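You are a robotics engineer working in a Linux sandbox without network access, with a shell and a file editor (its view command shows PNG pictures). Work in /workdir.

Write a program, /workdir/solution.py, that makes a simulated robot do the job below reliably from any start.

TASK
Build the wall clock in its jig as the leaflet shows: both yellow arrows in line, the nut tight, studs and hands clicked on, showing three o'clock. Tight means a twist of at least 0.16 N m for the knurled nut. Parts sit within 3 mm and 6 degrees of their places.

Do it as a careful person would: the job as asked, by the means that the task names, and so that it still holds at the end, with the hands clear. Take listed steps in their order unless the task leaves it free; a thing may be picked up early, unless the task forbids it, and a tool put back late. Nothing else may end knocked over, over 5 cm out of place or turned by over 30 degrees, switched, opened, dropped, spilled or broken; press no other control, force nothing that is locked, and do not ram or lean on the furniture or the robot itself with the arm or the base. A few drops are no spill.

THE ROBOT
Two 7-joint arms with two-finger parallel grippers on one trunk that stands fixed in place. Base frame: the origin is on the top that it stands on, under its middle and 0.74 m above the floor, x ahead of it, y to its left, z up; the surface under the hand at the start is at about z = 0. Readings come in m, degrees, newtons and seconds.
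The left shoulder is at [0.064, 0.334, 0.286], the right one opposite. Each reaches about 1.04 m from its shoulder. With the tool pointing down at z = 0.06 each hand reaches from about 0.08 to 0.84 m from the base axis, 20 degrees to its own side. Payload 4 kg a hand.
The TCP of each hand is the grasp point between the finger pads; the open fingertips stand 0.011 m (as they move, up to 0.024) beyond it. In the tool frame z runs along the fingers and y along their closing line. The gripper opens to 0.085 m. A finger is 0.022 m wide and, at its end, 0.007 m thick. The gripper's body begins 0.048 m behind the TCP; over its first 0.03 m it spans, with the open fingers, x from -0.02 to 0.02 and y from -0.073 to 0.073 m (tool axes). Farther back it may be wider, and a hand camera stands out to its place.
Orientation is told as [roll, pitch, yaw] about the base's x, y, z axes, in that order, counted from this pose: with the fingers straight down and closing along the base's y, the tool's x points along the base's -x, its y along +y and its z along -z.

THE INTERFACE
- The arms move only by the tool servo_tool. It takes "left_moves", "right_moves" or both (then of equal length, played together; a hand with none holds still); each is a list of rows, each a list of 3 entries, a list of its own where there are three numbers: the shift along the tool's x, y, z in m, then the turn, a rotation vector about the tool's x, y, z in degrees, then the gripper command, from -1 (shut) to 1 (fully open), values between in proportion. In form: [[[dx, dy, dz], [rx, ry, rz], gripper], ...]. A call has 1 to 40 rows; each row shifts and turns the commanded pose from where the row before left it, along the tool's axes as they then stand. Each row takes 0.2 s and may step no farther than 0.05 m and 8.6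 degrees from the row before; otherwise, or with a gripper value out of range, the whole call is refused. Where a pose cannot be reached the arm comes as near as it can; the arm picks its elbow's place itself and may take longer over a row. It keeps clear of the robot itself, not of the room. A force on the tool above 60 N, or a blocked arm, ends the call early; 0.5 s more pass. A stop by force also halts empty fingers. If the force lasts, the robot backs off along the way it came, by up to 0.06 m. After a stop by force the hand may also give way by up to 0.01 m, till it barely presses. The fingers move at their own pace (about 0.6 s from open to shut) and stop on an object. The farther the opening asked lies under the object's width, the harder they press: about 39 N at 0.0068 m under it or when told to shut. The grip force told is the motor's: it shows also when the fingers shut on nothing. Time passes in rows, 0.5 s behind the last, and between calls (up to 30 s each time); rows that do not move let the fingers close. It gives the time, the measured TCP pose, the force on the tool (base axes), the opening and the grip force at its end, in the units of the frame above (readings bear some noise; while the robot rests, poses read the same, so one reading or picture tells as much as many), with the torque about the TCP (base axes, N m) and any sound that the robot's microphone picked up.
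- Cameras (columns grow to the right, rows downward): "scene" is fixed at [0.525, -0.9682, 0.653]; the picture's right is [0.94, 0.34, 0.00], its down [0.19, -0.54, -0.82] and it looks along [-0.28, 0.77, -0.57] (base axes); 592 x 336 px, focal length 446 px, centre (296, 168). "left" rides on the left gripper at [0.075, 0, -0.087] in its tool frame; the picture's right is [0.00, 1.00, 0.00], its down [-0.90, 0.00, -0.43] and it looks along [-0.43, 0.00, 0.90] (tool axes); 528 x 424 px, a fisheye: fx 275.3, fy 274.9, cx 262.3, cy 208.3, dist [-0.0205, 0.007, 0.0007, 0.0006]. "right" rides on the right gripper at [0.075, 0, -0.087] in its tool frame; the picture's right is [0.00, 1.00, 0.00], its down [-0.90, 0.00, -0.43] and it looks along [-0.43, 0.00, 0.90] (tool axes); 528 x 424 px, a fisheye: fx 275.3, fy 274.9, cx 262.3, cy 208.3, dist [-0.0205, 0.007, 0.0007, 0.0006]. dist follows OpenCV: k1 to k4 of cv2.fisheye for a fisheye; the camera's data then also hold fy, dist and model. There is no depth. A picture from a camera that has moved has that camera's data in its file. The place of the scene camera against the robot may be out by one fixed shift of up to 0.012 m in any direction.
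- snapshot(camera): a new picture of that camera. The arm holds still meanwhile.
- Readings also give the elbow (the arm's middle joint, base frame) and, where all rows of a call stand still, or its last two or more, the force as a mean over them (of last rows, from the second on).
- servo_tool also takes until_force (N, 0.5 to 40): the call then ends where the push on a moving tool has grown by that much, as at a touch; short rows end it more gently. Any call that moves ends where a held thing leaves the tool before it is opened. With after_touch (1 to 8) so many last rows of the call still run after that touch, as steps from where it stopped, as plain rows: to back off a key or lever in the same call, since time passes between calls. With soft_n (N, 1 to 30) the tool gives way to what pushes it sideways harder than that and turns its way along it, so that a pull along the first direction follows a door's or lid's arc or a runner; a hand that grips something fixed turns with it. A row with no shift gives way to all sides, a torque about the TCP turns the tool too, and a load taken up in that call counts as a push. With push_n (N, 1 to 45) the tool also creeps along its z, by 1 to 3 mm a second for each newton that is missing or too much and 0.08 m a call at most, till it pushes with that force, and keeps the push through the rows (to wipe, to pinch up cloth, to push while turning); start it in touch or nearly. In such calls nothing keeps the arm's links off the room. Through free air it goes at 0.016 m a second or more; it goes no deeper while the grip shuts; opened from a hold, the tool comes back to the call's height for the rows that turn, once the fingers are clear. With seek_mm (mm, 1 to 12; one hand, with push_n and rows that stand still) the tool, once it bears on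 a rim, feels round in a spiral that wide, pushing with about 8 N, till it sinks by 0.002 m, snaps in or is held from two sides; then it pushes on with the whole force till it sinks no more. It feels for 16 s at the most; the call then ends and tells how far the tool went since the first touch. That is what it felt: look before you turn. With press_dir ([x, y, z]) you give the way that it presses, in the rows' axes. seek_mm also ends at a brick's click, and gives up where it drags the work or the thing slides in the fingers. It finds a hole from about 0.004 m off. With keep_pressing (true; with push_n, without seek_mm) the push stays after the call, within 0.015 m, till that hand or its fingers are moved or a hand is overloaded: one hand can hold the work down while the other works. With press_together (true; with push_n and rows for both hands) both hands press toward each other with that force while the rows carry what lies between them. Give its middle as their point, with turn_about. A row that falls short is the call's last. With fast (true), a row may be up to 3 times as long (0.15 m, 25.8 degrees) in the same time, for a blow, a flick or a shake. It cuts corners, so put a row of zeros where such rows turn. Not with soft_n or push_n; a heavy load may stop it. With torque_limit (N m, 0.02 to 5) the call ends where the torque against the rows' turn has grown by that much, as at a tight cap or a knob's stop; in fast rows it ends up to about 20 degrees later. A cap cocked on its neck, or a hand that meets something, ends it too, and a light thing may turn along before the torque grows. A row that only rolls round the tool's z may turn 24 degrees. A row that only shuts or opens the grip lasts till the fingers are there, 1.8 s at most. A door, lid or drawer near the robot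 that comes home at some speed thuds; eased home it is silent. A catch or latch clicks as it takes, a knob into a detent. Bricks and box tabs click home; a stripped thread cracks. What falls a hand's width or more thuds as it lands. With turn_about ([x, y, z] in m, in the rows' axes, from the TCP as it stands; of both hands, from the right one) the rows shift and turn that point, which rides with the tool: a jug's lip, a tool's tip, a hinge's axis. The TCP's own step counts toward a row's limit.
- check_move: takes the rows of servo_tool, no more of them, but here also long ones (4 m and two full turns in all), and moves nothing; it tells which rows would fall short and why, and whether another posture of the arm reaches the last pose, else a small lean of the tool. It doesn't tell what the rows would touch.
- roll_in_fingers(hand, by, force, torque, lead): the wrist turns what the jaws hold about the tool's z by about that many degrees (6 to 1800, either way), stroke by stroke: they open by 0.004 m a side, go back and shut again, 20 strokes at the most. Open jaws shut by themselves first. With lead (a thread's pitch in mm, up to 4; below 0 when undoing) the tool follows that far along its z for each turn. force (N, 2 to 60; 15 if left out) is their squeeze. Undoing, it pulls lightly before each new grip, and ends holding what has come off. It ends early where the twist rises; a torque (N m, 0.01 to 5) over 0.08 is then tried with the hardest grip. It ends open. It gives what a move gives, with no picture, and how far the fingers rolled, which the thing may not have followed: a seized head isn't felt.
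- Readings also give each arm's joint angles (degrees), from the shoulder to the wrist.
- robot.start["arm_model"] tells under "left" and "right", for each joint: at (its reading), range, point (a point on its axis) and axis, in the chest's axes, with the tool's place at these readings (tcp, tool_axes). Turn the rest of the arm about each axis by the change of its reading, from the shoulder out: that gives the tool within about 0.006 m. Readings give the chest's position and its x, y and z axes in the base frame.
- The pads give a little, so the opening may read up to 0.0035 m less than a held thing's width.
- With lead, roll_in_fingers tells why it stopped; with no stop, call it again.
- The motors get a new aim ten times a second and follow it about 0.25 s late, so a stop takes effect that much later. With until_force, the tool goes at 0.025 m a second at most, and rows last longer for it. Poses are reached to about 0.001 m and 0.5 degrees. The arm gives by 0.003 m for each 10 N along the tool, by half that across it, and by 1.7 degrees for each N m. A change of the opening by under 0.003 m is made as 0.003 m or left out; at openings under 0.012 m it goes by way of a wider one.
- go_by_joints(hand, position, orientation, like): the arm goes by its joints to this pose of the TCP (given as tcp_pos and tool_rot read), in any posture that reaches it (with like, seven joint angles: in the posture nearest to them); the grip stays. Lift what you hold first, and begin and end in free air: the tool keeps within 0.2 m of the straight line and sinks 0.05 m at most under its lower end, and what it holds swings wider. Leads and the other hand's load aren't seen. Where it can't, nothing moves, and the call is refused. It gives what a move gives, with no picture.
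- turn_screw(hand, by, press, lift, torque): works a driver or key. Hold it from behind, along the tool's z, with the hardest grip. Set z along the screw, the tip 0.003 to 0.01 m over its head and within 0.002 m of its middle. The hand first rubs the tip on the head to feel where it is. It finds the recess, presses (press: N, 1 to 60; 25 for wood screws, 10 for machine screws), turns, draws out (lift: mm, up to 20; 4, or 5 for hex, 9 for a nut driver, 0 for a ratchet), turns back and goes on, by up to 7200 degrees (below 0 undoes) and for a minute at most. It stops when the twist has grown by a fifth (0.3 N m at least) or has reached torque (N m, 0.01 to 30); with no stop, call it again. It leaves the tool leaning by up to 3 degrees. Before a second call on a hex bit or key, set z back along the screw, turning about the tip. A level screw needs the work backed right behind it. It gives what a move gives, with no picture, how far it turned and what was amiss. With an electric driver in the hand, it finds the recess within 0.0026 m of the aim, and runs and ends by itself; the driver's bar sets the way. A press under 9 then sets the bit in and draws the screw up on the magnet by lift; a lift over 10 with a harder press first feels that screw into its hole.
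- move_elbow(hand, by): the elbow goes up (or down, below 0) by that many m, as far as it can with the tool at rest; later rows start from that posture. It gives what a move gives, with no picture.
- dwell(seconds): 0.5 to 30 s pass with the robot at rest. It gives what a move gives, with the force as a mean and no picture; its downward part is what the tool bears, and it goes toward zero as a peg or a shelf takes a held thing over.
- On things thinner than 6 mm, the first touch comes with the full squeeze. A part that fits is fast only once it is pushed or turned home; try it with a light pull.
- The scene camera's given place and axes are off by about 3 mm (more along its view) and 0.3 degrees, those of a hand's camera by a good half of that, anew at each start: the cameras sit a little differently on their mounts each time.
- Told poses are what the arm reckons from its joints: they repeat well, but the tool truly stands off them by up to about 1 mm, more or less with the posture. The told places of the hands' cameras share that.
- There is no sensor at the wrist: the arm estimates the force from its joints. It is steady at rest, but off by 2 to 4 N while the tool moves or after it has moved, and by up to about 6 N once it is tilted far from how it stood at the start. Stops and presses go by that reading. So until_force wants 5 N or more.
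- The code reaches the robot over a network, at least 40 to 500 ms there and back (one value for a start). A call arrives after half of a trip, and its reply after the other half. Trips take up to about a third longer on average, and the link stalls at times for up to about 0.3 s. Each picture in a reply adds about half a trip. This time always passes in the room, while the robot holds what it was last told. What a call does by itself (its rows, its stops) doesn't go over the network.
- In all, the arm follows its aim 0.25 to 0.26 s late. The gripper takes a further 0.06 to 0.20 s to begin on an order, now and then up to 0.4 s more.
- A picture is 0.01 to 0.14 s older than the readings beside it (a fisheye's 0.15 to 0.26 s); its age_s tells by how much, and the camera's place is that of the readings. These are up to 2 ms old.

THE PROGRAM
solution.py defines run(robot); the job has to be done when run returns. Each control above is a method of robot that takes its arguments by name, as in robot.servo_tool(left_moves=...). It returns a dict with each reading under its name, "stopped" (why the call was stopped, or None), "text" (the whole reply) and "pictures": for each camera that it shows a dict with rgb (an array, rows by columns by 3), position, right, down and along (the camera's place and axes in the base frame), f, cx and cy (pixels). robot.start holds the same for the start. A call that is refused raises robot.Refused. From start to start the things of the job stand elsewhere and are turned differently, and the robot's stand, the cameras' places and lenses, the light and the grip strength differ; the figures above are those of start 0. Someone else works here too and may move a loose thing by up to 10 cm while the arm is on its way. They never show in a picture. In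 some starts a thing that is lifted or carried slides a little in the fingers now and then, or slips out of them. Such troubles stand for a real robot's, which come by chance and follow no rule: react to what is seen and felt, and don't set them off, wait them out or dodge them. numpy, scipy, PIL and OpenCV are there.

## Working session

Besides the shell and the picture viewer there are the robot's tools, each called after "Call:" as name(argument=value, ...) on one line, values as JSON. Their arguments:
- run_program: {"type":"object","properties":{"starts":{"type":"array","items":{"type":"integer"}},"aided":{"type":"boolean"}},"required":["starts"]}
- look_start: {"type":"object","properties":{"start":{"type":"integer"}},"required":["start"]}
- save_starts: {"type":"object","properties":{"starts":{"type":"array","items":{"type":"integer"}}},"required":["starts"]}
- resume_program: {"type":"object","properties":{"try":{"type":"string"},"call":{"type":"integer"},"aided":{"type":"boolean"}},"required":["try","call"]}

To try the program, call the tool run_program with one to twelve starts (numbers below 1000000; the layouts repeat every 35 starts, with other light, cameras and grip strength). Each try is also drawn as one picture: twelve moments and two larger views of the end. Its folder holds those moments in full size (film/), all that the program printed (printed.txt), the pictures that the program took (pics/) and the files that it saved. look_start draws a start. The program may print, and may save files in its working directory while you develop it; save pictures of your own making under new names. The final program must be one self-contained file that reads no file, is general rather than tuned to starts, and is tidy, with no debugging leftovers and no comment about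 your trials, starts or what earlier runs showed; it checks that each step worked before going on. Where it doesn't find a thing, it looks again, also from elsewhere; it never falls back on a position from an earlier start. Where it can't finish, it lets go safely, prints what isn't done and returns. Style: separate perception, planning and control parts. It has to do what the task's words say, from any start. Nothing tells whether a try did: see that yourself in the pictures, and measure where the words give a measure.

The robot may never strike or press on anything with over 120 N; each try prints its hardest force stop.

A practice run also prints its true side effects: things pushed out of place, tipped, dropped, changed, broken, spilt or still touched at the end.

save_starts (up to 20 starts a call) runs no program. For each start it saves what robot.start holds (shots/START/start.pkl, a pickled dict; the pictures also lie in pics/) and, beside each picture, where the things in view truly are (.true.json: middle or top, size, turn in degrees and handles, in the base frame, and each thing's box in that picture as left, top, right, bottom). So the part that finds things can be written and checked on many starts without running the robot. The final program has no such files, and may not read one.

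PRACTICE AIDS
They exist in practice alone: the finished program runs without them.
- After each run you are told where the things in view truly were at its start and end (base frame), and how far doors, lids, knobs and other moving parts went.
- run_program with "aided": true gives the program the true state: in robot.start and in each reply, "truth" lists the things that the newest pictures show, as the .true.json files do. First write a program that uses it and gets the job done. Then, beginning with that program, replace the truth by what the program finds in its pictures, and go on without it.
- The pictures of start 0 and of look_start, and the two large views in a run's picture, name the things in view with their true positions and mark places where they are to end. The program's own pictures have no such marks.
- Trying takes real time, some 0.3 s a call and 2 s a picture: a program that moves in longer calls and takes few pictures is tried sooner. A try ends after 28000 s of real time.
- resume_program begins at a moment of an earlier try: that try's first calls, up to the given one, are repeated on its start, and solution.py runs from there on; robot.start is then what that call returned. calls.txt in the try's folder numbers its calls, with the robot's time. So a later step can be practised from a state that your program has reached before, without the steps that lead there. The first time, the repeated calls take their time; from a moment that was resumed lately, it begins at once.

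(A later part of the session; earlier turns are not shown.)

```bash
cd /workdir; cat src/0*.py; cat src/30_camera.py src/40_finding.py src/50_scene.py
```

```text
# ======================================================================================
# Perception: cameras and outline fitting
# ======================================================================================

class View:
    """One picture with the camera that took it (camera axes: right, down, along)."""

    def __init__(self, picture, camera=None, tool=None, opening=None):
        axes = np.array([picture["right"], picture["down"], picture["along"]], float)
        self.camera = camera or Pose(picture["position"], orthonormal(axes.T))
        self.tool, self.opening = tool, opening
        self.focal = np.array([picture["f"], picture.get("fy", picture["f"])], float)
        self.centre = np.array([picture["cx"], picture["cy"]], float) - 0.5
        self.fisheye = np.array(picture["dist"], float) if picture.get("model") == "fisheye" else None
        self.rgb = cv2.GaussianBlur(np.asarray(picture["rgb"], np.float32) / 255.0, (0, 0), 0.6)
        self.size = np.array(self.rgb.shape[1::-1])
        self.screens = [] if tool is None else [(hand_outline(opening), tool)]

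    def _stretch(self, angle):
        return 1.0 + np.polyval(np.r_[self.fisheye[::-1], 0.0], angle * angle)

    def project(self, points):
        q = self.camera.local(points)
        if self.fisheye is None:
            return q[..., :2] / np.maximum(q[..., 2:], 1e-6) * self.focal + self.centre
        off_axis = np.hypot(q[..., 0], q[..., 1]) + 1e-12
        angle = np.arctan2(off_axis, q[..., 2])
        return q[..., :2] * (angle * self._stretch(angle) / off_axis)[..., None] * self.focal + self.centre

    def ray(self, pixels):
        m = (np.asarray(pixels, float) - self.centre) / self.focal
        if self.fisheye is None:
            return unit(np.concatenate([m, np.ones_like(m[..., :1])], -1)) @ self.camera.R.T
        angle = bent = np.hypot(m[..., 0], m[..., 1]) + 1e-12
        for _ in range(4):
            angle = bent / self._stretch(angle)
        q = np.concatenate([m * (np.sin(angle) / bent)[..., None], np.cos(angle)[..., None]], -1)
        return q @ self.camera.R.T

    def at_height(self, pixels, height):
        ray = self.ray(pixels)
        return self.camera.p + ray * ((height - self.camera.p[2]) / np.minimum(ray[..., 2], -1e-3))[..., None]

    def pixel_size(self, point):
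        """Metres that one pixel covers at a point."""
        return float(np.linalg.norm(point - self.camera.p) / self.focal[0])

    def frames(self, pixels, border=4):
        inside = ((pixels > border) & (pixels < self.size - 1 - border)).all(-1)
        if self.fisheye is not None:
            inside &= np.linalg.norm((pixels - self.centre) / self.focal, axis=-1) < FISHEYE_FIELD
        return inside

    def shows(self, points, screens=()):
        """Which points lie in the picture and behind neither the own hand nor a screen."""
        seen = self.frames(self.project(points))
        for shape, pose in [*self.screens, *screens]:
            seen &= ~shape.hides(pose.local(self.camera.p), pose.local(points))
        return seen

    def sample(self, pixels, image=None):
        spots = np.asarray(pixels, np.float32)
        image = self.rgb if image is None else image
        flat = spots.reshape(-1, 2)
        grid = np.resize(flat, ((len(flat) + 999) // 1000, 1000, 2))
        values = cv2.remap(image, grid, None, cv2.INTER_LINEAR, borderMode=cv2.BORDER_REPLICATE)
        return values.reshape(-1, *image.shape[2:])[:len(flat)].reshape(spots.shape[:-1] + image.shape[2:])


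class Edges:
    """A shape's outline at a pose, matched against the colour steps of one picture."""

    def __init__(self, view, shape, pose, reach, screens=(), tint=None):
        points, tangents = shape.outline(pose, view.camera.p)
        seen = view.shows(points, screens) if len(points) else np.zeros(0, bool)
        self.view, self.points, tangents = view, points[seen], tangents[seen]
        if not seen.any():
            self.offsets = self.strength = np.zeros(0)
            self.gradient = np.zeros((0, 3))
            return
        self.pixels = view.project(self.points)
        motion = np.stack([view.project(self.points + axis * 1e-5) - self.pixels for axis in (X, Y, Z)], -1) / 1e-5
        along = unit(np.einsum("ijk,ik->ij", motion, tangents))
        self.normals = along[:, ::-1] * [-1.0, 1.0]
        self.gradient = np.einsum("ijk,ij->ik", motion, self.normals)
        self._search(along, reach, tint)

    def _search(self, along, reach, tint):
        steps = np.arange(-reach - 1.5, reach + 1.51, 0.5)
        spots = self.pixels[:, None] + steps[:, None] * self.normals[:, None]
        profile = sum(self.view.sample(spots + side * along[:, None]) for side in (-0.7, 0.7)) / 2
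        mean = profile.mean(1, keepdims=True)
        step = (profile[:, :-4] - profile[:, 4:]) / (np.linalg.norm(mean, axis=-1, keepdims=True) + 0.12)
        shade = (step * unit(mean)).sum(-1)
        hue = np.linalg.norm(step - shade[..., None] * unit(mean), axis=-1)
        strength = np.hypot(shade, 3.0 * hue)
        if tint is not None:
            tinge = tint(np.log(profile + 0.05))
            strength *= np.clip((tinge[:, :-4] - tinge[:, 4:]) / (0.15 * strength + 1e-6), 0.0, 1.0)
        before, here, after = strength[:, :-2], strength[:, 1:-1], strength[:, 2:]
        places = steps[3:-3]
        level = np.linalg.norm(profile[:, 1:-5] + profile[:, 5:-1], axis=-1) / 2 + 0.12
        merit = here / level * np.exp(-(places / reach) ** 2) * ((here >= before) & (here > after))
        pick = np.arange(len(merit)), merit.argmax(1)
        bend = np.minimum(before[pick] - 2 * here[pick] + after[pick], -1e-9)
        self.offsets = places[pick[1]] + 0.25 * np.clip((before[pick] - after[pick]) / bend, -1, 1)
        self.strength = here[pick] * (merit[pick] > 0)

    def weights(self, tolerance):
        return np.minimum(self.strength / CLEAR_EDGE, 1.0) ** 2 / (1.0 + (self.offsets / tolerance) ** 2) ** 2

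    def rows(self, centre):
        """How the offsets change with a shift of the shape and a turn about the centre."""
        return np.c_[self.gradient, np.cross(self.points - centre, self.gradient)]

    def agreement(self):
        """For each point, how well a clear edge lies on it (0 to 1)."""
        return np.minimum(self.strength / CLEAR_EDGE, 1.0) * np.exp(-0.5 * (self.offsets / 0.7) ** 2)


class Fit:
    """A fitted pose, the share of its outline that the pictures bear out, and the length seen (mm)."""

    def __init__(self, pose, score, length=0.0):
        self.pose, self.score, self.length = pose, score, length


def fit_outline(shape, guess, views, shift=(5, 5, 0.5), swing=(0.1, 0.1, 10), axes=None,
                reaches=(5, 3, 2, 1.5, 1.5), screens=(), tint=None):
    """Moves a shape from a guess until its outline lies on the pictures' edges.

    shift (mm) and swing (degrees) tell how far the guess may be off along and about the axes.
    """
    axes = np.eye(3) if axes is None else axes
    prior = np.zeros((6, 6))
    prior[:3, :3] = axes @ np.diag((np.array(shift, float) * MM) ** -2) @ axes.T
    prior[3:, 3:] = axes @ np.diag(np.radians(swing) ** -2) @ axes.T
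    pose = guess
    for reach in reaches:
        drift = np.r_[pose.p - guess.p, np.radians(turn_vector(pose.R @ guess.R.T))]
        normal, pull = prior.copy(), -prior @ drift
        for view in views:
            edges = Edges(view, shape, pose, reach, screens, tint)
            rows, weights = edges.rows(pose.p), edges.weights(0.6 * reach)
            normal += rows.T @ (rows * weights[:, None])
            pull += rows.T @ (weights * edges.offsets)
        pose = pose.nudged(np.linalg.solve(normal, pull))
    agreement = np.concatenate([Edges(view, shape, pose, 1.5, screens, tint).agreement() for view in views])
    return Fit(pose, float(agreement.mean()) if len(agreement) else 0.0, len(agreement) * shape.spacing)


def fit_mount(views, shape, pose):
    """The camera's true place on the hand, from pictures of a fixture at several turns of the wrist."""
    mount = views[0].tool.inverse() @ views[0].camera
    spread = np.r_[[2 * MM] * 3, np.radians([0.2] * 3), 0.02, 0.02, 0.01 * MM, 1e-5, 1e-5, 0.1]
    drift = np.zeros(12)
    for reach in (6, 4, 3, 2, 1.5, 1.5, 1.5):
        normal = np.diag(spread ** -2)
        pull = -normal @ drift
        for view in views:
            edges = Edges(view, shape, pose, reach)
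            rows = np.c_[-edges.rows(view.camera.p) @ np.kron(np.eye(2), view.tool.R), edges.rows(pose.p)]
            weights = edges.weights(0.6 * reach) * 0.3
            normal += rows.T @ (rows * weights[:, None])
            pull += rows.T @ (weights * edges.offsets)
        move = np.linalg.solve(normal, pull)
        drift += move
        mount, pose = mount.nudged(move[:6]), pose.nudged(move[6:])
        for view in views:
            view.camera = view.tool @ mount
    return mount, pose


# ======================================================================================
# Perception: finding things
# ======================================================================================

def edge_field(colour, tint, blur):
    """Edges as complex numbers of size 0 to 1: pointing up a tint, or with doubled angle for any step."""
    rise_y, rise_x = np.gradient(colour if tint is None else tint(colour), axis=(0, 1))
    field = rise_x + 1j * rise_y
    if tint is None:
        field = (field ** 2).sum(-1)
        field /= np.sqrt(np.abs(field)) + 1e-9
    size = np.abs(field).astype(np.float32)
    field /= np.sqrt(size ** 2 + (0.7 * cv2.dilate(size, np.ones((7, 7), np.uint8))) ** 2 + 0.04 ** 2) / 1.22
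    return cv2.GaussianBlur(np.dstack([field.real, field.imag]).astype(np.float32), (0, 0), blur)


def edge_template(inward, tint):
    """What the edge field holds on an outline with these inward normals."""
    angles = np.arctan2(inward[:, 1], inward[:, 0]) * (2 if tint is None else 1)
    return np.c_[np.cos(angles), np.sin(angles)]


def correlate(field, offsets, template):
    """For each cell of an edge field: how well it bears out an outline that lies at these offsets from it."""
    cells = np.round(offsets).astype(int)
    low, high = np.minimum(cells.min(0), 0), np.maximum(cells.max(0), 0)
    kernel = np.zeros((*(high - low + 1)[::-1], 2), np.float32)
    np.add.at(kernel, tuple((cells - low).T[::-1]), template / len(cells))
    padded = cv2.copyMakeBorder(field, -low[1], high[1], -low[0], high[0], cv2.BORDER_CONSTANT)
    return cv2.matchTemplate(padded, kernel, cv2.TM_CCORR)


class Plan:
    """A picture redrawn as if seen from straight above a level plane."""

    def __init__(self, view, centre, span, screens=()):
        self.view = view
        self.cell = float(np.clip(view.pixel_size(centre) * 1.1, 1 * MM, 2 * MM))
        ticks = np.arange(-span, span, self.cell)
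        self.points = np.stack(np.meshgrid(centre[0] + ticks, centre[1] + ticks, centre[2:]), -1)[:, :, 0]
        coarse = self.points[::4, ::4]
        shown = view.shows(coarse.reshape(-1, 3), screens).reshape(coarse.shape[:2]).astype(np.uint8)
        shown = cv2.resize(shown, self.points.shape[1::-1], interpolation=cv2.INTER_NEAREST)
        self.shown = cv2.erode(shown, np.ones((5, 5), np.uint8))
        self.colour = np.log(view.sample(view.project(self.points)) + 0.05)

    def matches(self, shape, middle, rotations, tint=None, count=1):
        """The best places for a shape's outline from above, with the shape's given point on the plane."""
        field = edge_field(self.colour, tint, 0.8) * self.shown[..., None]
        best, which = np.full(self.shown.shape, -1.0), np.zeros(self.shown.shape, int)
        for number, rotation in enumerate(rotations):
            points, tangents = shape.outline(Pose(-rotation @ middle, rotation), Z * 50.0)
            keep = (np.abs(tangents[:, 2]) < 0.9) & (np.abs(points[:, 2]) < 0.012)
            score = correlate(field, points[keep, :2] / self.cell, edge_template(np.cross(Z, tangents[keep]), tint))
            which[score > best] = number
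            best = np.maximum(best, score)
        peaks = np.argwhere((best == cv2.dilate(best, np.ones((9, 9), np.uint8))) & (best > 0.1))
        peaks = sorted(map(tuple, peaks), key=lambda cell: -best[cell])[:count]
        return [Fit(Pose(self.points[cell] - rotations[which[cell]] @ middle, rotations[which[cell]]),
                    float(best[cell])) for cell in peaks]


def find_fixture(view, shape, level, screens):
    """The best place for a jig, tray or rack in a picture from high up; level is the height of its top."""
    plan = Plan(view, view.at_height(view.centre - [0, 40], level), 0.42, screens)
    fits = [fit_outline(shape, match.pose, [view], (5, 5, 0.1), (0.1, 0.1, 4), screens=screens)
            for match in plan.matches(shape, Z * level, yaws(5), count=4)]
    return max((fit for fit in fits if view.shows(fit.pose.apply(shape.points), screens).mean() > 0.8),
               key=lambda fit: fit.score, default=Fit(Pose(), 0.0))


def find_leaflet(view, jig):
    """The best place for the white sheet that leans back behind the jig."""
    guesses = [jig @ Pose([ahead, aside, 0.0], turn(Y, LEAFLET_LEAN))
               for ahead in np.arange(0.14, 0.32, 0.02) for aside in np.arange(-0.12, 0.13, 0.03)]
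    fits = [fit_outline(LEAFLET, guess, [view], (15, 20, 0.1), (0.1, 0.1, 3), jig.R, (10, 6, 3, 2), tint=whiteness)
            for guess in guesses]
    return max(fits, key=lambda fit: fit.score * fit.length)


def yaws(step, rotation=np.eye(3)):
    return [turn(Z, yaw) @ rotation for yaw in np.arange(0.0, 360.0, step)]


def usual_rests(kind):
    """The ways in which a part most often lies."""
    if kind.two_sided or kind is DISC_KIND:
        return [np.eye(3)]
    if kind.spins:
        return [np.eye(3), *yaws(30, turn(Y, 90))]
    return yaws(6) + ([] if kind is MOVEMENT_KIND else yaws(6, turn(X, 90)))


def all_rests(kind, seen):
    """The ways in which a part may lie whose outline from above looks as with the given rotation."""
    if kind.spins:
        tilts = np.arange(0, 91 if kind.two_sided else 181, 15)
        return [rotation for tilt in tilts
                for rotation in yaws(360.0 / max(1, round(20 * np.sin(np.radians(tilt)))), turn(Y, tilt))]
    if kind is MOVEMENT_KIND:
        return [turn(Z, yaw) @ seen for yaw in (-4, 0, 4, 86, 90, 94, 176, 180, 184, 266, 270, 274)]
    return [turn(Z, heading(seen[:, 0]) + back + yaw) @ turn(Y, pitch) @ turn(X, roll)
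            for back in (0, 180) for yaw in (-8, -4, 0, 4, 8) for pitch in (-40, -25, -12, 0, 12, 25, 40)
            for roll in (0, 45, -45, 90, -90, 180)]


def is_level(rotation):
    """Whether a part stands, lies on its side or is upside down, rather than leaning."""
    return np.abs(rotation[2]).max() > 0.9999 or abs(rotation[2, 2]) < 0.01


class CloseLook:
    """Pictures of one place from close by, in which parts are recognised and measured."""

    def __init__(self, views, supports):
        self.views, self.supports = views, supports
        self.field = functools.lru_cache(maxsize=None)(
            lambda view, tint, blur: edge_field(np.log(view.rgb + 0.05), tint, blur))

    @staticmethod
    def _outline(view, kind, pose):
        points, tangents = kind.shape.outline(pose, view.camera.p)
        pixels = view.project(points)
        along = view.project(points + tangents * 1e-5) - pixels
        return points, pixels, edge_template(along[:, ::-1] * [1.0, -1.0], kind.tint)

    def judge(self, kind, pose):
        """How well the pictures bear out a part at a pose (up to 1), and the length of its outline in sight."""
        agreement = []
        for view in self.views:
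            points, pixels, template = self._outline(view, kind, pose)
            shown = view.shows(points + unit(view.camera.p - points) * 2 * MM, self.supports)
            agreement.append((view.sample(pixels, self.field(view, kind.tint, 0.6)) * template).sum(1)[shown])
        agreement = np.concatenate(agreement)
        length = len(agreement) * kind.shape.spacing / len(self.views)
        return Fit(pose, float(agreement.mean()) if length > 15 else 0.0, length)

    def _candidates(self, kind, spot, rotations):
        """Rough poses, the best first, for a part whose middle lies near the first line of sight to a spot."""
        sight = shortest_turn(Z, self.views[0].camera.p - spot)
        across = np.arange(-1.0, 1.01, 0.125) * max(0.008, 0.3 * kind.radius)
        places = spot + np.stack(np.meshgrid(across, across, np.arange(-16, 17) * MM), -1).reshape(-1, 3) @ sight.T
        scores = np.zeros((len(rotations), len(places)), np.float32)
        for view in self.views:
            centre, shifts = view.project(spot), view.project(places)
            half = int(np.abs(shifts - centre).max() + 1.2 * kind.radius / view.pixel_size(spot)) + 3
            ticks = np.arange(-half, half + 1)
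            window = view.sample(np.stack(np.meshgrid(ticks, ticks), -1) + centre, self.field(view, kind.tint, 1.0))
            cells = tuple(np.round(shifts - centre + half).astype(int).T[::-1])
            for row, rotation in zip(scores, rotations):
                _, pixels, template = self._outline(view, kind, Pose(spot - rotation @ kind.middle, rotation))
                row += correlate(window, pixels - centre, template)[cells] * np.sqrt(len(pixels))
        return [Pose(places[scores[i].argmax()] - rotations[i] @ kind.middle, rotations[i])
                for i in np.argsort(-scores.max(1))]

    def refine(self, kind, pose):
        tip = 0.1 if is_level(pose.R) else 8.0
        return fit_outline(kind.shape, pose, self.views, (2, 2, 3), (tip, tip, 12), reaches=(3, 2.5, 2, 1.5, 1.5),
                           screens=self.supports, tint=kind.tint).pose

    def merit(self, kind, fit):
        """How much of the pictures a fit explains, less if the part would lean, hover or be sunk."""
        points = fit.pose.apply(kind.shape.points)
        gaps = np.min([points[:, 2]] + [shape.distance(pose.local(points)) for shape, pose in self.supports], 0)
        sunk = np.any([shape.in_hole(pose.local(points)) for shape, pose in self.supports], 0)
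        rests = abs(gaps[~sunk].min(initial=1.0)) < 2.6 * MM
        return fit.score ** 2 * fit.length * (1.0 if is_level(fit.pose.R) else 0.88) * (1.0 if rests else 0.6)

    def recognise(self, kind, rough):
        """The pose of a part that best explains the pictures near a rough one."""
        poses = self._candidates(kind, rough.apply(kind.middle), all_rests(kind, rough.R))
        chosen = []
        for group in ([pose for pose in poses if is_level(pose.R)], [pose for pose in poses if not is_level(pose.R)]):
            distinct = []
            for pose in group:
                if len(distinct) < 4 and all(kind.turn_between(pose, other) > 25 for other in distinct):
                    distinct.append(pose)
            chosen += distinct
        return max((self.judge(kind, self.refine(kind, pose)) for pose in chosen), key=lambda fit: self.merit(kind, fit))


# ======================================================================================
# Perception: what is known of the scene
# ======================================================================================

class Part:
    """A part with its pose; until it is measured from close by, only its rough place is known."""

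    def __init__(self, kind, pose, measured=False, promise=1.0):
        self.kind, self.pose, self.measured, self.promise = kind, pose, measured, promise

    @property
    def body(self):
        return self.kind.shape, self.pose

    @property
    def middle(self):
        return self.pose.apply(self.kind.middle)


class Scene:
    """The fixtures, the parts that lie about, and the parts that are built in."""

    def __init__(self):
        self.jig = None
        self.room = [(TABLE, Pose()), (UNSEEN, Pose()), *TRUNK]
        self.fixtures = []
        self.loose = []
        self.built = []

    def furnish(self, jig, leaflet, holders):
        foot = Pose.level(leaflet.p, leaflet.yaw)
        self.jig = jig
        self.room = [(TABLE, Pose()), (LEAFLET_STAND, leaflet), (SURROUNDINGS, foot), *TRUNK]
        self.fixtures = [(JIG, jig), *holders]

    def supports(self):
        """What loose parts may lie on or be hidden by."""
        return self.fixtures + [part.body for part in self.built]

    def bodies(self, but=None):
        return self.room + self.supports() + [part.body for part in self.loose if part is not but]cat: 'src/0*.py': No such file or directory
```

```bash
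cd /workdir; cat src/60_kinematics.py src/70_control.py src/80_crew.py
```

```text
# ======================================================================================
# Planning: kinematics, clearance and routes
# ======================================================================================

JOINT_MARGIN = 3.0
CRUISE_HEIGHTS = (0.15, 0.25, 0.36)


class Chain:
    """The joints of one arm (degrees), from the shoulder to the wrist."""

    def __init__(self, start, hand):
        model = start["arm_model"][hand]
        chest = Pose(start["chest position"], orthonormal(np.array(start["chest axes"], float).T))
        self.limits = np.array(model["range"], float)
        self._anchor(chest @ Pose(model["tcp"], orthonormal(np.array(model["tool_axes"], float).T)),
                     chest.apply(model["point"]), unit(np.array(model["axis"], float) @ chest.R.T))
        self._anchor(*self.forward(-np.array(model["at"], float)))
        self.shoulder = np.r_[self.points[0, :2], self.points[1, 2]]
        self.upper, self.lower = np.diff(self.points[1::2, 2])
        self.wrist_to_tool = self.tool.p[2] - self.points[5, 2]
        self.senses = np.sign(self.axes.sum(1))

    def _anchor(self, tool, points, axes):
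        self.tool, self.points, self.axes = tool, points, axes
        self.spin = np.cross(np.eye(3)[None], axes[:, None])
        self.spin_twice = self.spin @ self.spin

    def forward(self, joints):
        """The tool's pose, a point on each joint's axis, and these axes."""
        angles = np.radians(joints)[:, None, None]
        steps = np.eye(3) + np.sin(angles) * self.spin + (1 - np.cos(angles)) * self.spin_twice
        rotation, shift = np.eye(3), np.zeros(3)
        points, axes = np.empty((7, 3)), np.empty((7, 3))
        for i, step in enumerate(steps):
            points[i], axes[i] = rotation @ self.points[i] + shift, rotation @ self.axes[i]
            rotation = rotation @ step
            shift = points[i] - rotation @ self.points[i]
        return Pose(shift, rotation) @ self.tool, points, axes

    def margin(self, joints):
        return float(np.minimum(joints - self.limits[:, 0], self.limits[:, 1] - joints).min())

    def track(self, joints, goal):
        """The joints that reach a near goal with the least motion, as the arm does it; else None."""
        for _ in range(12):
            tool, points, axes = self.forward(joints)
            swing = goal.R @ tool.R.T
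            error = np.r_[goal.p - tool.p, 0.15 * (swing - swing.T)[(2, 0, 1), (1, 2, 0)]]
            if np.linalg.norm(error) < 0.3 * MM:
                return joints if self.margin(joints) >= JOINT_MARGIN else None
            jacobian = np.vstack([np.cross(axes, tool.p - points).T, 0.3 * axes.T])
            step = np.degrees(jacobian.T @ np.linalg.solve(jacobian @ jacobian.T + 1e-5 * np.eye(6), error))
            joints = joints + step * min(1.0, 15.0 / np.abs(step).max())
        return None

    def follow(self, joints, goals):
        """The postures along straight tool moves through the goals; None if the arm can't follow."""
        trail, here = [], self.forward(joints)[0]
        for goal in goals:
            distance, angle = here.gap(goal)
            count = int(max(distance / 0.025, angle / 10.0)) + 1
            for share in np.arange(1, count + 1) / count:
                before, joints = joints, self.track(joints, here.toward(goal, share))
                if joints is None or np.abs(joints - before).max() > 25.0:
                    return None
                trail.append(joints)
            here = goal
        return trail

    def _rough_postures(self, goal, swivel):
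        reach = goal.p - goal.axis * self.wrist_to_tool - self.shoulder
        cosine = (reach @ reach - self.upper ** 2 - self.lower ** 2) / (2 * self.upper * self.lower)
        if abs(cosine) >= 1.0:
            return
        elbow = np.degrees(np.arccos(cosine))
        folded = turn(Z, swivel) @ (self.upper * Z + self.lower * turn(Y, elbow) @ Z)
        ahead = reach[0] ** 2 + reach[1] ** 2 - folded[1] ** 2
        if ahead <= 0.0:
            return
        lean = np.degrees(np.arctan2(np.sqrt(ahead), reach[2]) - np.arctan2(folded[0], folded[2]))
        base = wrap(heading(reach) - heading([np.sqrt(ahead), folded[1]]))
        forearm = turn(Z, base) @ turn(Y, lean) @ turn(Z, swivel) @ turn(Y, elbow)
        wrist = forearm.T @ goal.R @ self.tool.R.T
        bend = angle_between(wrist[:, 2], Z)
        for sense in (1.0, -1.0):
            roll = heading(sense * wrist[:, 2])
            spin = heading((turn(Y, -sense * bend) @ turn(Z, -roll) @ wrist)[:, 0])
            yield np.array([base, lean, swivel, elbow, roll, sense * bend, spin]) * self.senses

    def strain(self, joints):
        """How awkward a posture is: twisted limbs and joints near their stops."""
        room = np.minimum(joints - self.limits[:, 0], self.limits[:, 1] - joints)
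        return float((joints[2] / 60) ** 2 + (joints[4] / 130) ** 2 + (np.maximum(0.0, 1 - room / 20) ** 2).sum() * 2)

    def postures(self, goal, swivels=(0, 25, -25, 50, -50, 75, -75)):
        """Postures that put the tool at the goal, the easiest first."""
        rough = [joints for swivel in swivels for joints in self._rough_postures(goal, swivel)
                 if self.margin(joints) > 0.0]
        for joints in sorted(rough, key=self.strain):
            exact = self.track(joints, goal)
            if exact is not None:
                yield exact

    @staticmethod
    def tucked(base, spin):
        """A posture with the hand high and drawn in."""
        return np.array([base, -20.0, 0.0, 84.0, 0.0, 105.0, np.clip(spin, -160.0, 160.0)])

    def limbs(self, joints):
        """The tool's pose and points along the middle of the arm's links."""
        tool, points, _ = self.forward(joints)
        corners = np.array([points[1], points[3], points[5], tool.p - tool.axis * 0.19])
        shares = np.linspace(0.0, 1.0, 9)[1:, None, None]
        return tool, (corners[:-1] + (corners[1:] - corners[:-1]) * shares).reshape(-1, 3)

    def bodies(self, joints):
        """The arm as an obstacle."""
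        tool, points, _ = self.forward(joints)
        corners = [points[1], points[3], points[5], tool.p - tool.axis * 0.15]
        return [*(upright(pair, 65) for pair in zip(corners, corners[1:])), (hand_bulk(), tool)]


@functools.lru_cache(maxsize=None)
def hand_bulk():
    return Shape(finger_solids(FULL_OPENING, 42, 10) + palm_solids(FULL_OPENING, 15), spacing=500)


@functools.lru_cache(maxsize=None)
def _hand_probes(opening_mm, margin):
    opening = opening_mm * MM
    fingers = [solid.skin(4 if solid.high > 0 else 9) for solid in finger_solids(opening, 0.0, margin)]
    return np.vstack(fingers + [solid.skin(16) for solid in palm_solids(opening, margin + 3)])


def hand_probes(opening, margin):
    """Points on the hand's surface (tool frame), grown sideways by a margin in mm."""
    return _hand_probes(round(opening / MM), margin)


def touches(points, bodies, radius=0.0):
    """Whether any point comes within the radius of any body (shape, pose)."""
    middle = points.mean(0)
    spread = np.linalg.norm(points - middle, axis=1).max() + radius
    for shape, pose in bodies:
        centre = pose.local(middle)
        if (centre < shape.low - spread).any() or (centre > shape.high + spread).any():
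            continue
        local = pose.local(points)
        near = local[((local > shape.low - radius) & (local < shape.high + radius)).all(1)]
        if len(near) and shape.distance(near).min() < radius:
            return True
    return False


class Mover:
    """An arm with its hand and load among obstacles."""

    LINK_RADIUS = 0.058
    TRAVEL_MARGIN = 0.008

    def __init__(self, chain, bodies, probes):
        self.chain, self.bodies, self.probes = chain, bodies, probes

    def hand_fits(self, tool, margin=0.0):
        return not touches(tool.apply(self.probes), self.bodies, margin)

    def links_fit(self, joints):
        return not touches(self.chain.limbs(joints)[1], self.bodies, self.LINK_RADIUS)

    def fits(self, joints):
        return self.links_fit(joints) and self.hand_fits(self.chain.forward(joints)[0], self.TRAVEL_MARGIN)

    def can_go_on(self, joints, onward):
        trail = self.chain.follow(joints, onward)
        return trail is not None and all(self.links_fit(posture) for posture in [joints, *trail[-1:]])

    def posture_for(self, goal, onward=()):
        """A free posture at the goal from which the tool can move on through further poses."""
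        for joints in itertools.islice(self.chain.postures(goal), 6):
            if self.can_go_on(joints, onward):
                return joints
        return None

    def _sweep(self, joints, target):
        """The legs and postures of a move by joints, cut up so that the tool keeps near its line."""
        count = int(np.abs(target - joints).max() / 5.0) + 2
        trail = list(np.linspace(joints, target, count + 1))
        places = np.array([self.chain.forward(posture)[0].p for posture in trail])
        stray = np.linalg.norm(places - np.linspace(places[0], places[-1], len(places)), axis=1).max()
        if stray < 0.15 and places[:, 2].min() > min(places[0, 2], places[-1, 2]) - 0.035:
            return [target], trail[1:]
        (first_legs, first), (last_legs, last) = (self._sweep(*ends) for ends in (
            (joints, trail[count // 2]), (trail[count // 2], target)))
        return first_legs + last_legs, first + last

    def _trace(self, joints, stops):
        """Checks a way through poses (straight moves) and postures (moves by joints)."""
        legs, trail = [], [joints]
        for stop in stops:
            if isinstance(stop, Pose):
                new_legs, part = [stop], self.chain.follow(trail[-1], [stop])
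            else:
                new_legs, part = self._sweep(trail[-1], stop)
            if part is None:
                return None, None
            legs, trail = legs + new_legs, trail + part
        return legs, trail

    def is_free(self, trail):
        """Whether a trail of postures is clear of everything, with room to spare away from its ends."""
        tools = [self.chain.forward(joints)[0] for joints in trail]
        for joints, tool in zip(trail[1:], tools[1:]):
            from_ends = min(np.linalg.norm(tool.p - end.p) for end in (tools[0], tools[-1]))
            if not (self.hand_fits(tool, min(self.TRAVEL_MARGIN, from_ends / 8)) and self.links_fit(joints)):
                return False
        return True

    def route(self, joints, posture, onward=(), exact=False):
        """Legs (poses for straight moves, postures for moves by joints) to a posture's pose, or None.

        Unless exact, the arm may arrive in another posture that serves as well.
        """
        here, goal = self.chain.forward(joints)[0], self.chain.forward(posture)[0]

        def above(pose, height):
            return pose.raised(max(0.0, height - pose.p[2]))

        def ways():
            for height in () if exact else (0.0, *CRUISE_HEIGHTS[:2]):
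                yield [above(here, height), above(goal, height), goal]
            tucked = [self.chain.tucked(end[0], end[6]) for end in (joints, posture)]
            for via in ([], tucked[1:], tucked[:1], tucked):
                for rise, fall in sorted(itertools.product((0.0, *CRUISE_HEIGHTS), repeat=2), key=sum):
                    climb = self.chain.follow(posture, [above(goal, fall)])
                    if climb is not None and all(height == 0.0 or height > end.p[2]
                                                 for height, end in ((rise, here), (fall, goal))):
                        yield [above(here, rise), *via, climb[-1], goal]

        for stops in ways():
            legs, trail = self._trace(joints, stops)
            if (trail and self.chain.strain(trail[-1]) < self.chain.strain(posture) + 0.5
                    and self.can_go_on(trail[-1], onward) and self.is_free(trail)):
                return legs
        return None


# ======================================================================================
# Control
# ======================================================================================

class Setback(Exception):
    """A step didn't work out and may be tried again."""


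class Rig:
    """The link to the robot, with its newest readings."""

    def __init__(self, robot):
        self.robot, self.readings = robot, dict(robot.start)

    def call(self, control, **arguments):
        try:
            reply = getattr(self.robot, control)(**arguments)
        except self.robot.Refused as refusal:
            raise Setback(f"{control} was refused: {refusal}") from None
        self.readings.update(reply)
        return reply


class Arm:
    """One arm with its gripper and camera."""

    MAX_ROWS = 40
    TOUCH = 6.0

    def __init__(self, rig, hand):
        self.rig, self.hand = rig, hand
        self.chain = Chain(rig.readings, hand)
        self.grip = FULL_OPENING
        self.load = None
        picture = View(rig.readings["pictures"][hand])
        self.mount = self.pose.inverse() @ picture.camera

    def _reading(self, name):
        return np.array(self.rig.readings[f"{self.hand}_{name}"], float)

    @property
    def pose(self):
        angles = Rotation.from_euler("xyz", self._reading("tool_rot"), degrees=True)
        return Pose(self._reading("tcp_pos"), angles.as_matrix() @ DOWN)

    @property
    def joints(self):
        return self._reading("joint angles")

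    @property
    def opening(self):
        return float(self._reading("width"))

    @property
    def force(self):
        return self._reading("wrist_force")

    def look(self):
        picture = self.rig.call("snapshot", camera=self.hand)["pictures"][self.hand]
        return View(picture, self.pose @ self.mount, self.pose, self.opening)

    def still(self, count=1):
        return [[[0.0] * 3, [0.0] * 3, float(np.clip(2 * self.grip / FULL_OPENING - 1, -1, 1))]] * count

    def rows(self, start, goal, count):
        """Rows for a straight move in so many equal steps."""
        swing = turn_vector(start.R.T @ goal.R) / count
        return [[(start.toward(goal, i / count).R.T @ (goal.p - start.p) / count).tolist(), swing.tolist(),
                 self.still()[0][2]] for i in range(count)]

    def rows_through(self, goals, step):
        rows, here = [], self.pose
        for goal in goals:
            distance, angle = here.gap(goal)
            if distance > 0.05 * MM or angle > 0.05:
                rows += self.still(1 if rows else 0) + self.rows(here, goal, int(max(distance / step, angle / 8.0)) + 1)
                here = goal
        return rows

    def play(self, rows, **options):
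        """Sends rows; tells why the arm was stopped, if it was."""
        for first in range(0, len(rows), self.MAX_ROWS):
            moves = {f"{self.hand}_moves": rows[first:first + self.MAX_ROWS]}
            stopped = self.rig.call("servo_tool", **moves, **options)["stopped"]
            if stopped:
                return stopped
        return None

    def glide(self, *goals, step=0.035):
        """Moves straight through free air."""
        stopped = self.play(self.rows_through(goals, step))
        if stopped or self.pose.gap(goals[-1])[0] > 5 * MM:
            raise Setback(f"the {self.hand} arm didn't get through: {stopped or 'out of reach'}")

    def feel(self, goal, force=TOUCH, step=0.003):
        """Moves slowly toward a goal; tells whether the tool met something on the way."""
        return self.play(self.rows_through([goal], step), until_force=force) is not None

    def swing(self, joints):
        """Goes to a posture by the joints."""
        goal = self.chain.forward(joints)[0]
        angles = Rotation.from_matrix(goal.R @ DOWN).as_euler("xyz", degrees=True)
        stopped = self.rig.call("go_by_joints", hand=self.hand, position=goal.p.tolist(),
                                orientation=angles.tolist(), like=joints.tolist())["stopped"]
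        if stopped:
            raise Setback(f"the {self.hand} arm didn't get through: {stopped}")

    def follow(self, legs):
        """Goes along a route of poses and postures."""
        for straight, group in itertools.groupby(legs, lambda leg: isinstance(leg, Pose)):
            if not straight:
                for joints in group:
                    self.swing(joints)
                continue
            goals = list(group)
            if any(self.pose.gap(goal)[0] > 2.5 * MM or self.pose.gap(goal)[1] > 1.5 for goal in goals):
                self.glide(*goals)

    def set_grip(self, opening):
        self.grip = opening
        self.play(self.still())


# ======================================================================================
# Control: two arms in one scene
# ======================================================================================

SIGHT = np.array([-np.sin(np.radians(13.0)), 0.0, np.cos(np.radians(13.0))])


def tool_down(camera_side, lean=0.0):
    """The tool's axes with the fingers down, leaning toward the side on which the camera rides."""
    return turn(Z, camera_side + 180.0) @ DOWN @ turn(Y, lean)


def viewpoint(target, distance, axes):
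    """The tool's pose from which its camera sees a target clear of the fingers."""
    return Pose(target - axes @ (MOUNT.p + distance * SIGHT), axes)


class Crew:
    """Both arms: one works while the other is parked."""

    def __init__(self, rig, scene):
        self.rig, self.scene = rig, scene
        self.left, self.right = Arm(rig, "left"), Arm(rig, "right")
        self.active = min((self.left, self.right), key=lambda arm: abs(arm.pose.p[1]))
        self.parked = set()

    def other(self, arm):
        return self.left if arm is self.right else self.right

    def arms(self):
        return [self.active, self.other(self.active)]

    def mover(self, arm, other_joints=None, opening=None, but=None):
        """An arm among all obstacles, the other arm included."""
        other = self.other(arm)
        other_joints = other.joints if other_joints is None else other_joints
        probes = hand_probes(arm.opening if opening is None else opening, 1.5)
        if arm.load is not None:
            probes = np.vstack([probes, arm.load.pose.apply(arm.load.kind.shape.vertices())])
        return Mover(arm.chain, self.scene.bodies(but) + other.chain.bodies(other_joints), probes)

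    def parking(self, arm):
        """The posture that takes an arm farthest out of the other's way."""
        if arm in self.parked or self.scene.jig is None:
            return arm.joints
        mover = Mover(arm.chain, self.scene.room, hand_probes(FULL_OPENING, 10))
        postures = [arm.chain.tucked(base, arm.joints[6]) for base in (-90, -70, -45, -20, 0)]
        return next(filter(mover.fits, postures), postures[-1])

    def planner(self, arm, **options):
        """An arm as it can move once the other is parked."""
        return self.mover(arm, self.parking(self.other(arm)), **options)

    def _travel(self, arm, posture, onward=(), exact=False):
        legs = self.mover(arm).route(arm.joints, posture, onward, exact)
        if legs is None:
            raise Setback(f"there is no free way for the {arm.hand} arm")
        self.parked.discard(arm)
        arm.follow(legs)

    def park(self, arm):
        if arm not in self.parked and self.scene.jig is not None:
            self._travel(arm, self.parking(arm), exact=True)
            self.parked.add(arm)

    def go(self, arm, posture, onward=(), alone=True):
        """Takes an arm to a posture's pose, ready to go on through further poses."""
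        if alone:
            self.park(self.other(arm))
        self.active = arm
        self._travel(arm, posture, onward)

    def effort(self, arm, posture):
        """What it costs to bring an arm into a posture."""
        return (arm.chain.strain(posture) + np.abs(posture - arm.joints).max() / 150.0
                + (arm is not self.active) * 0.6)

    def easiest(self, moves, arms=None, clearance=0.008, enough=5):
        """Of the first moves (lists of poses) that an arm can make: the easiest, as arm, posture and move."""
        options = []
        for arm in arms or self.arms():
            mover = self.planner(arm)
            free = (move for move in moves(arm) if all(mover.hand_fits(pose, clearance) for pose in move))
            posed = ((mover.posture_for(move[0], move[1:]), move) for move in free)
            possible = ((self.effort(arm, posture), arm, posture, move) for posture, move in posed
                        if posture is not None)
            options += itertools.islice(possible, enough)
            if options and min(option[0] for option in options) < 0.9:
                break
        if not options:
            raise Setback("no arm gets there")
        return min(options, key=lambda option: option[0])[1:]

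    def look_at(self, target, distances, baseline=0.0, arms=None, spin=0.0):
        """One picture of a place, or two from points a baseline apart."""
        screens = self.scene.room[1:] + self.scene.supports()

        def in_sight(tool):
            eye = tool.apply(MOUNT.p)
            return not any(shape.hides(pose.local(eye), pose.local([target + Z * 0.004]))[0]
                           for shape, pose in screens if shape.distance(pose.local(target + Z * 0.004)) > 0)

        def moves(arm):
            for lean, distance, swing in itertools.product((0, 20, -15, 35), distances, (0, 45, -45, 90, -90, 135,
                                                                                         -135, 180)):
                tool = viewpoint(target, distance, tool_down(arm.pose.yaw + spin + swing, lean))
                stops = [tool.shifted(side * tool.R[:, 1] * baseline / 2) for side in ((-1, 1) if baseline else (0,))]
                if all(map(in_sight, stops)):
                    yield sorted(stops, key=lambda stop: np.linalg.norm(stop.p - arm.pose.p))

        arm, posture, stops = self.easiest(moves, arms)
        self.go(arm, posture, stops[1:])
        views = [arm.look()]
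        for stop in stops[1:]:
            arm.glide(stop)
            views.append(arm.look())
        return views

    def calibrate(self, arm):
        """Finds where the camera truly sits on the hand by turning it over the jig."""
        over = Pose(self.scene.jig.p + Z * 0.135, tool_down(heading(self.scene.jig.p - arm.chain.shoulder)))
        mover = self.planner(arm)
        spins = np.array([110.0, 0.0, -110.0]) * (1 if arm.joints[6] > 0 else -1)
        for posture in arm.chain.postures(over):
            postures = [np.r_[posture[:6], spin] for spin in spins]
            if all(map(mover.fits, postures)):
                break
        else:
            raise Setback(f"the {arm.hand} hand doesn't fit over the jig")
        self.park(self.other(arm))
        self.active = arm
        self._travel(arm, postures[0], exact=True)
        views = [arm.look()]
        for posture in postures[1:]:
            arm.swing(posture)
            views.append(arm.look())
        arm.mount, jig = fit_mount(views, JIG, self.scene.jig)
        return jig
```

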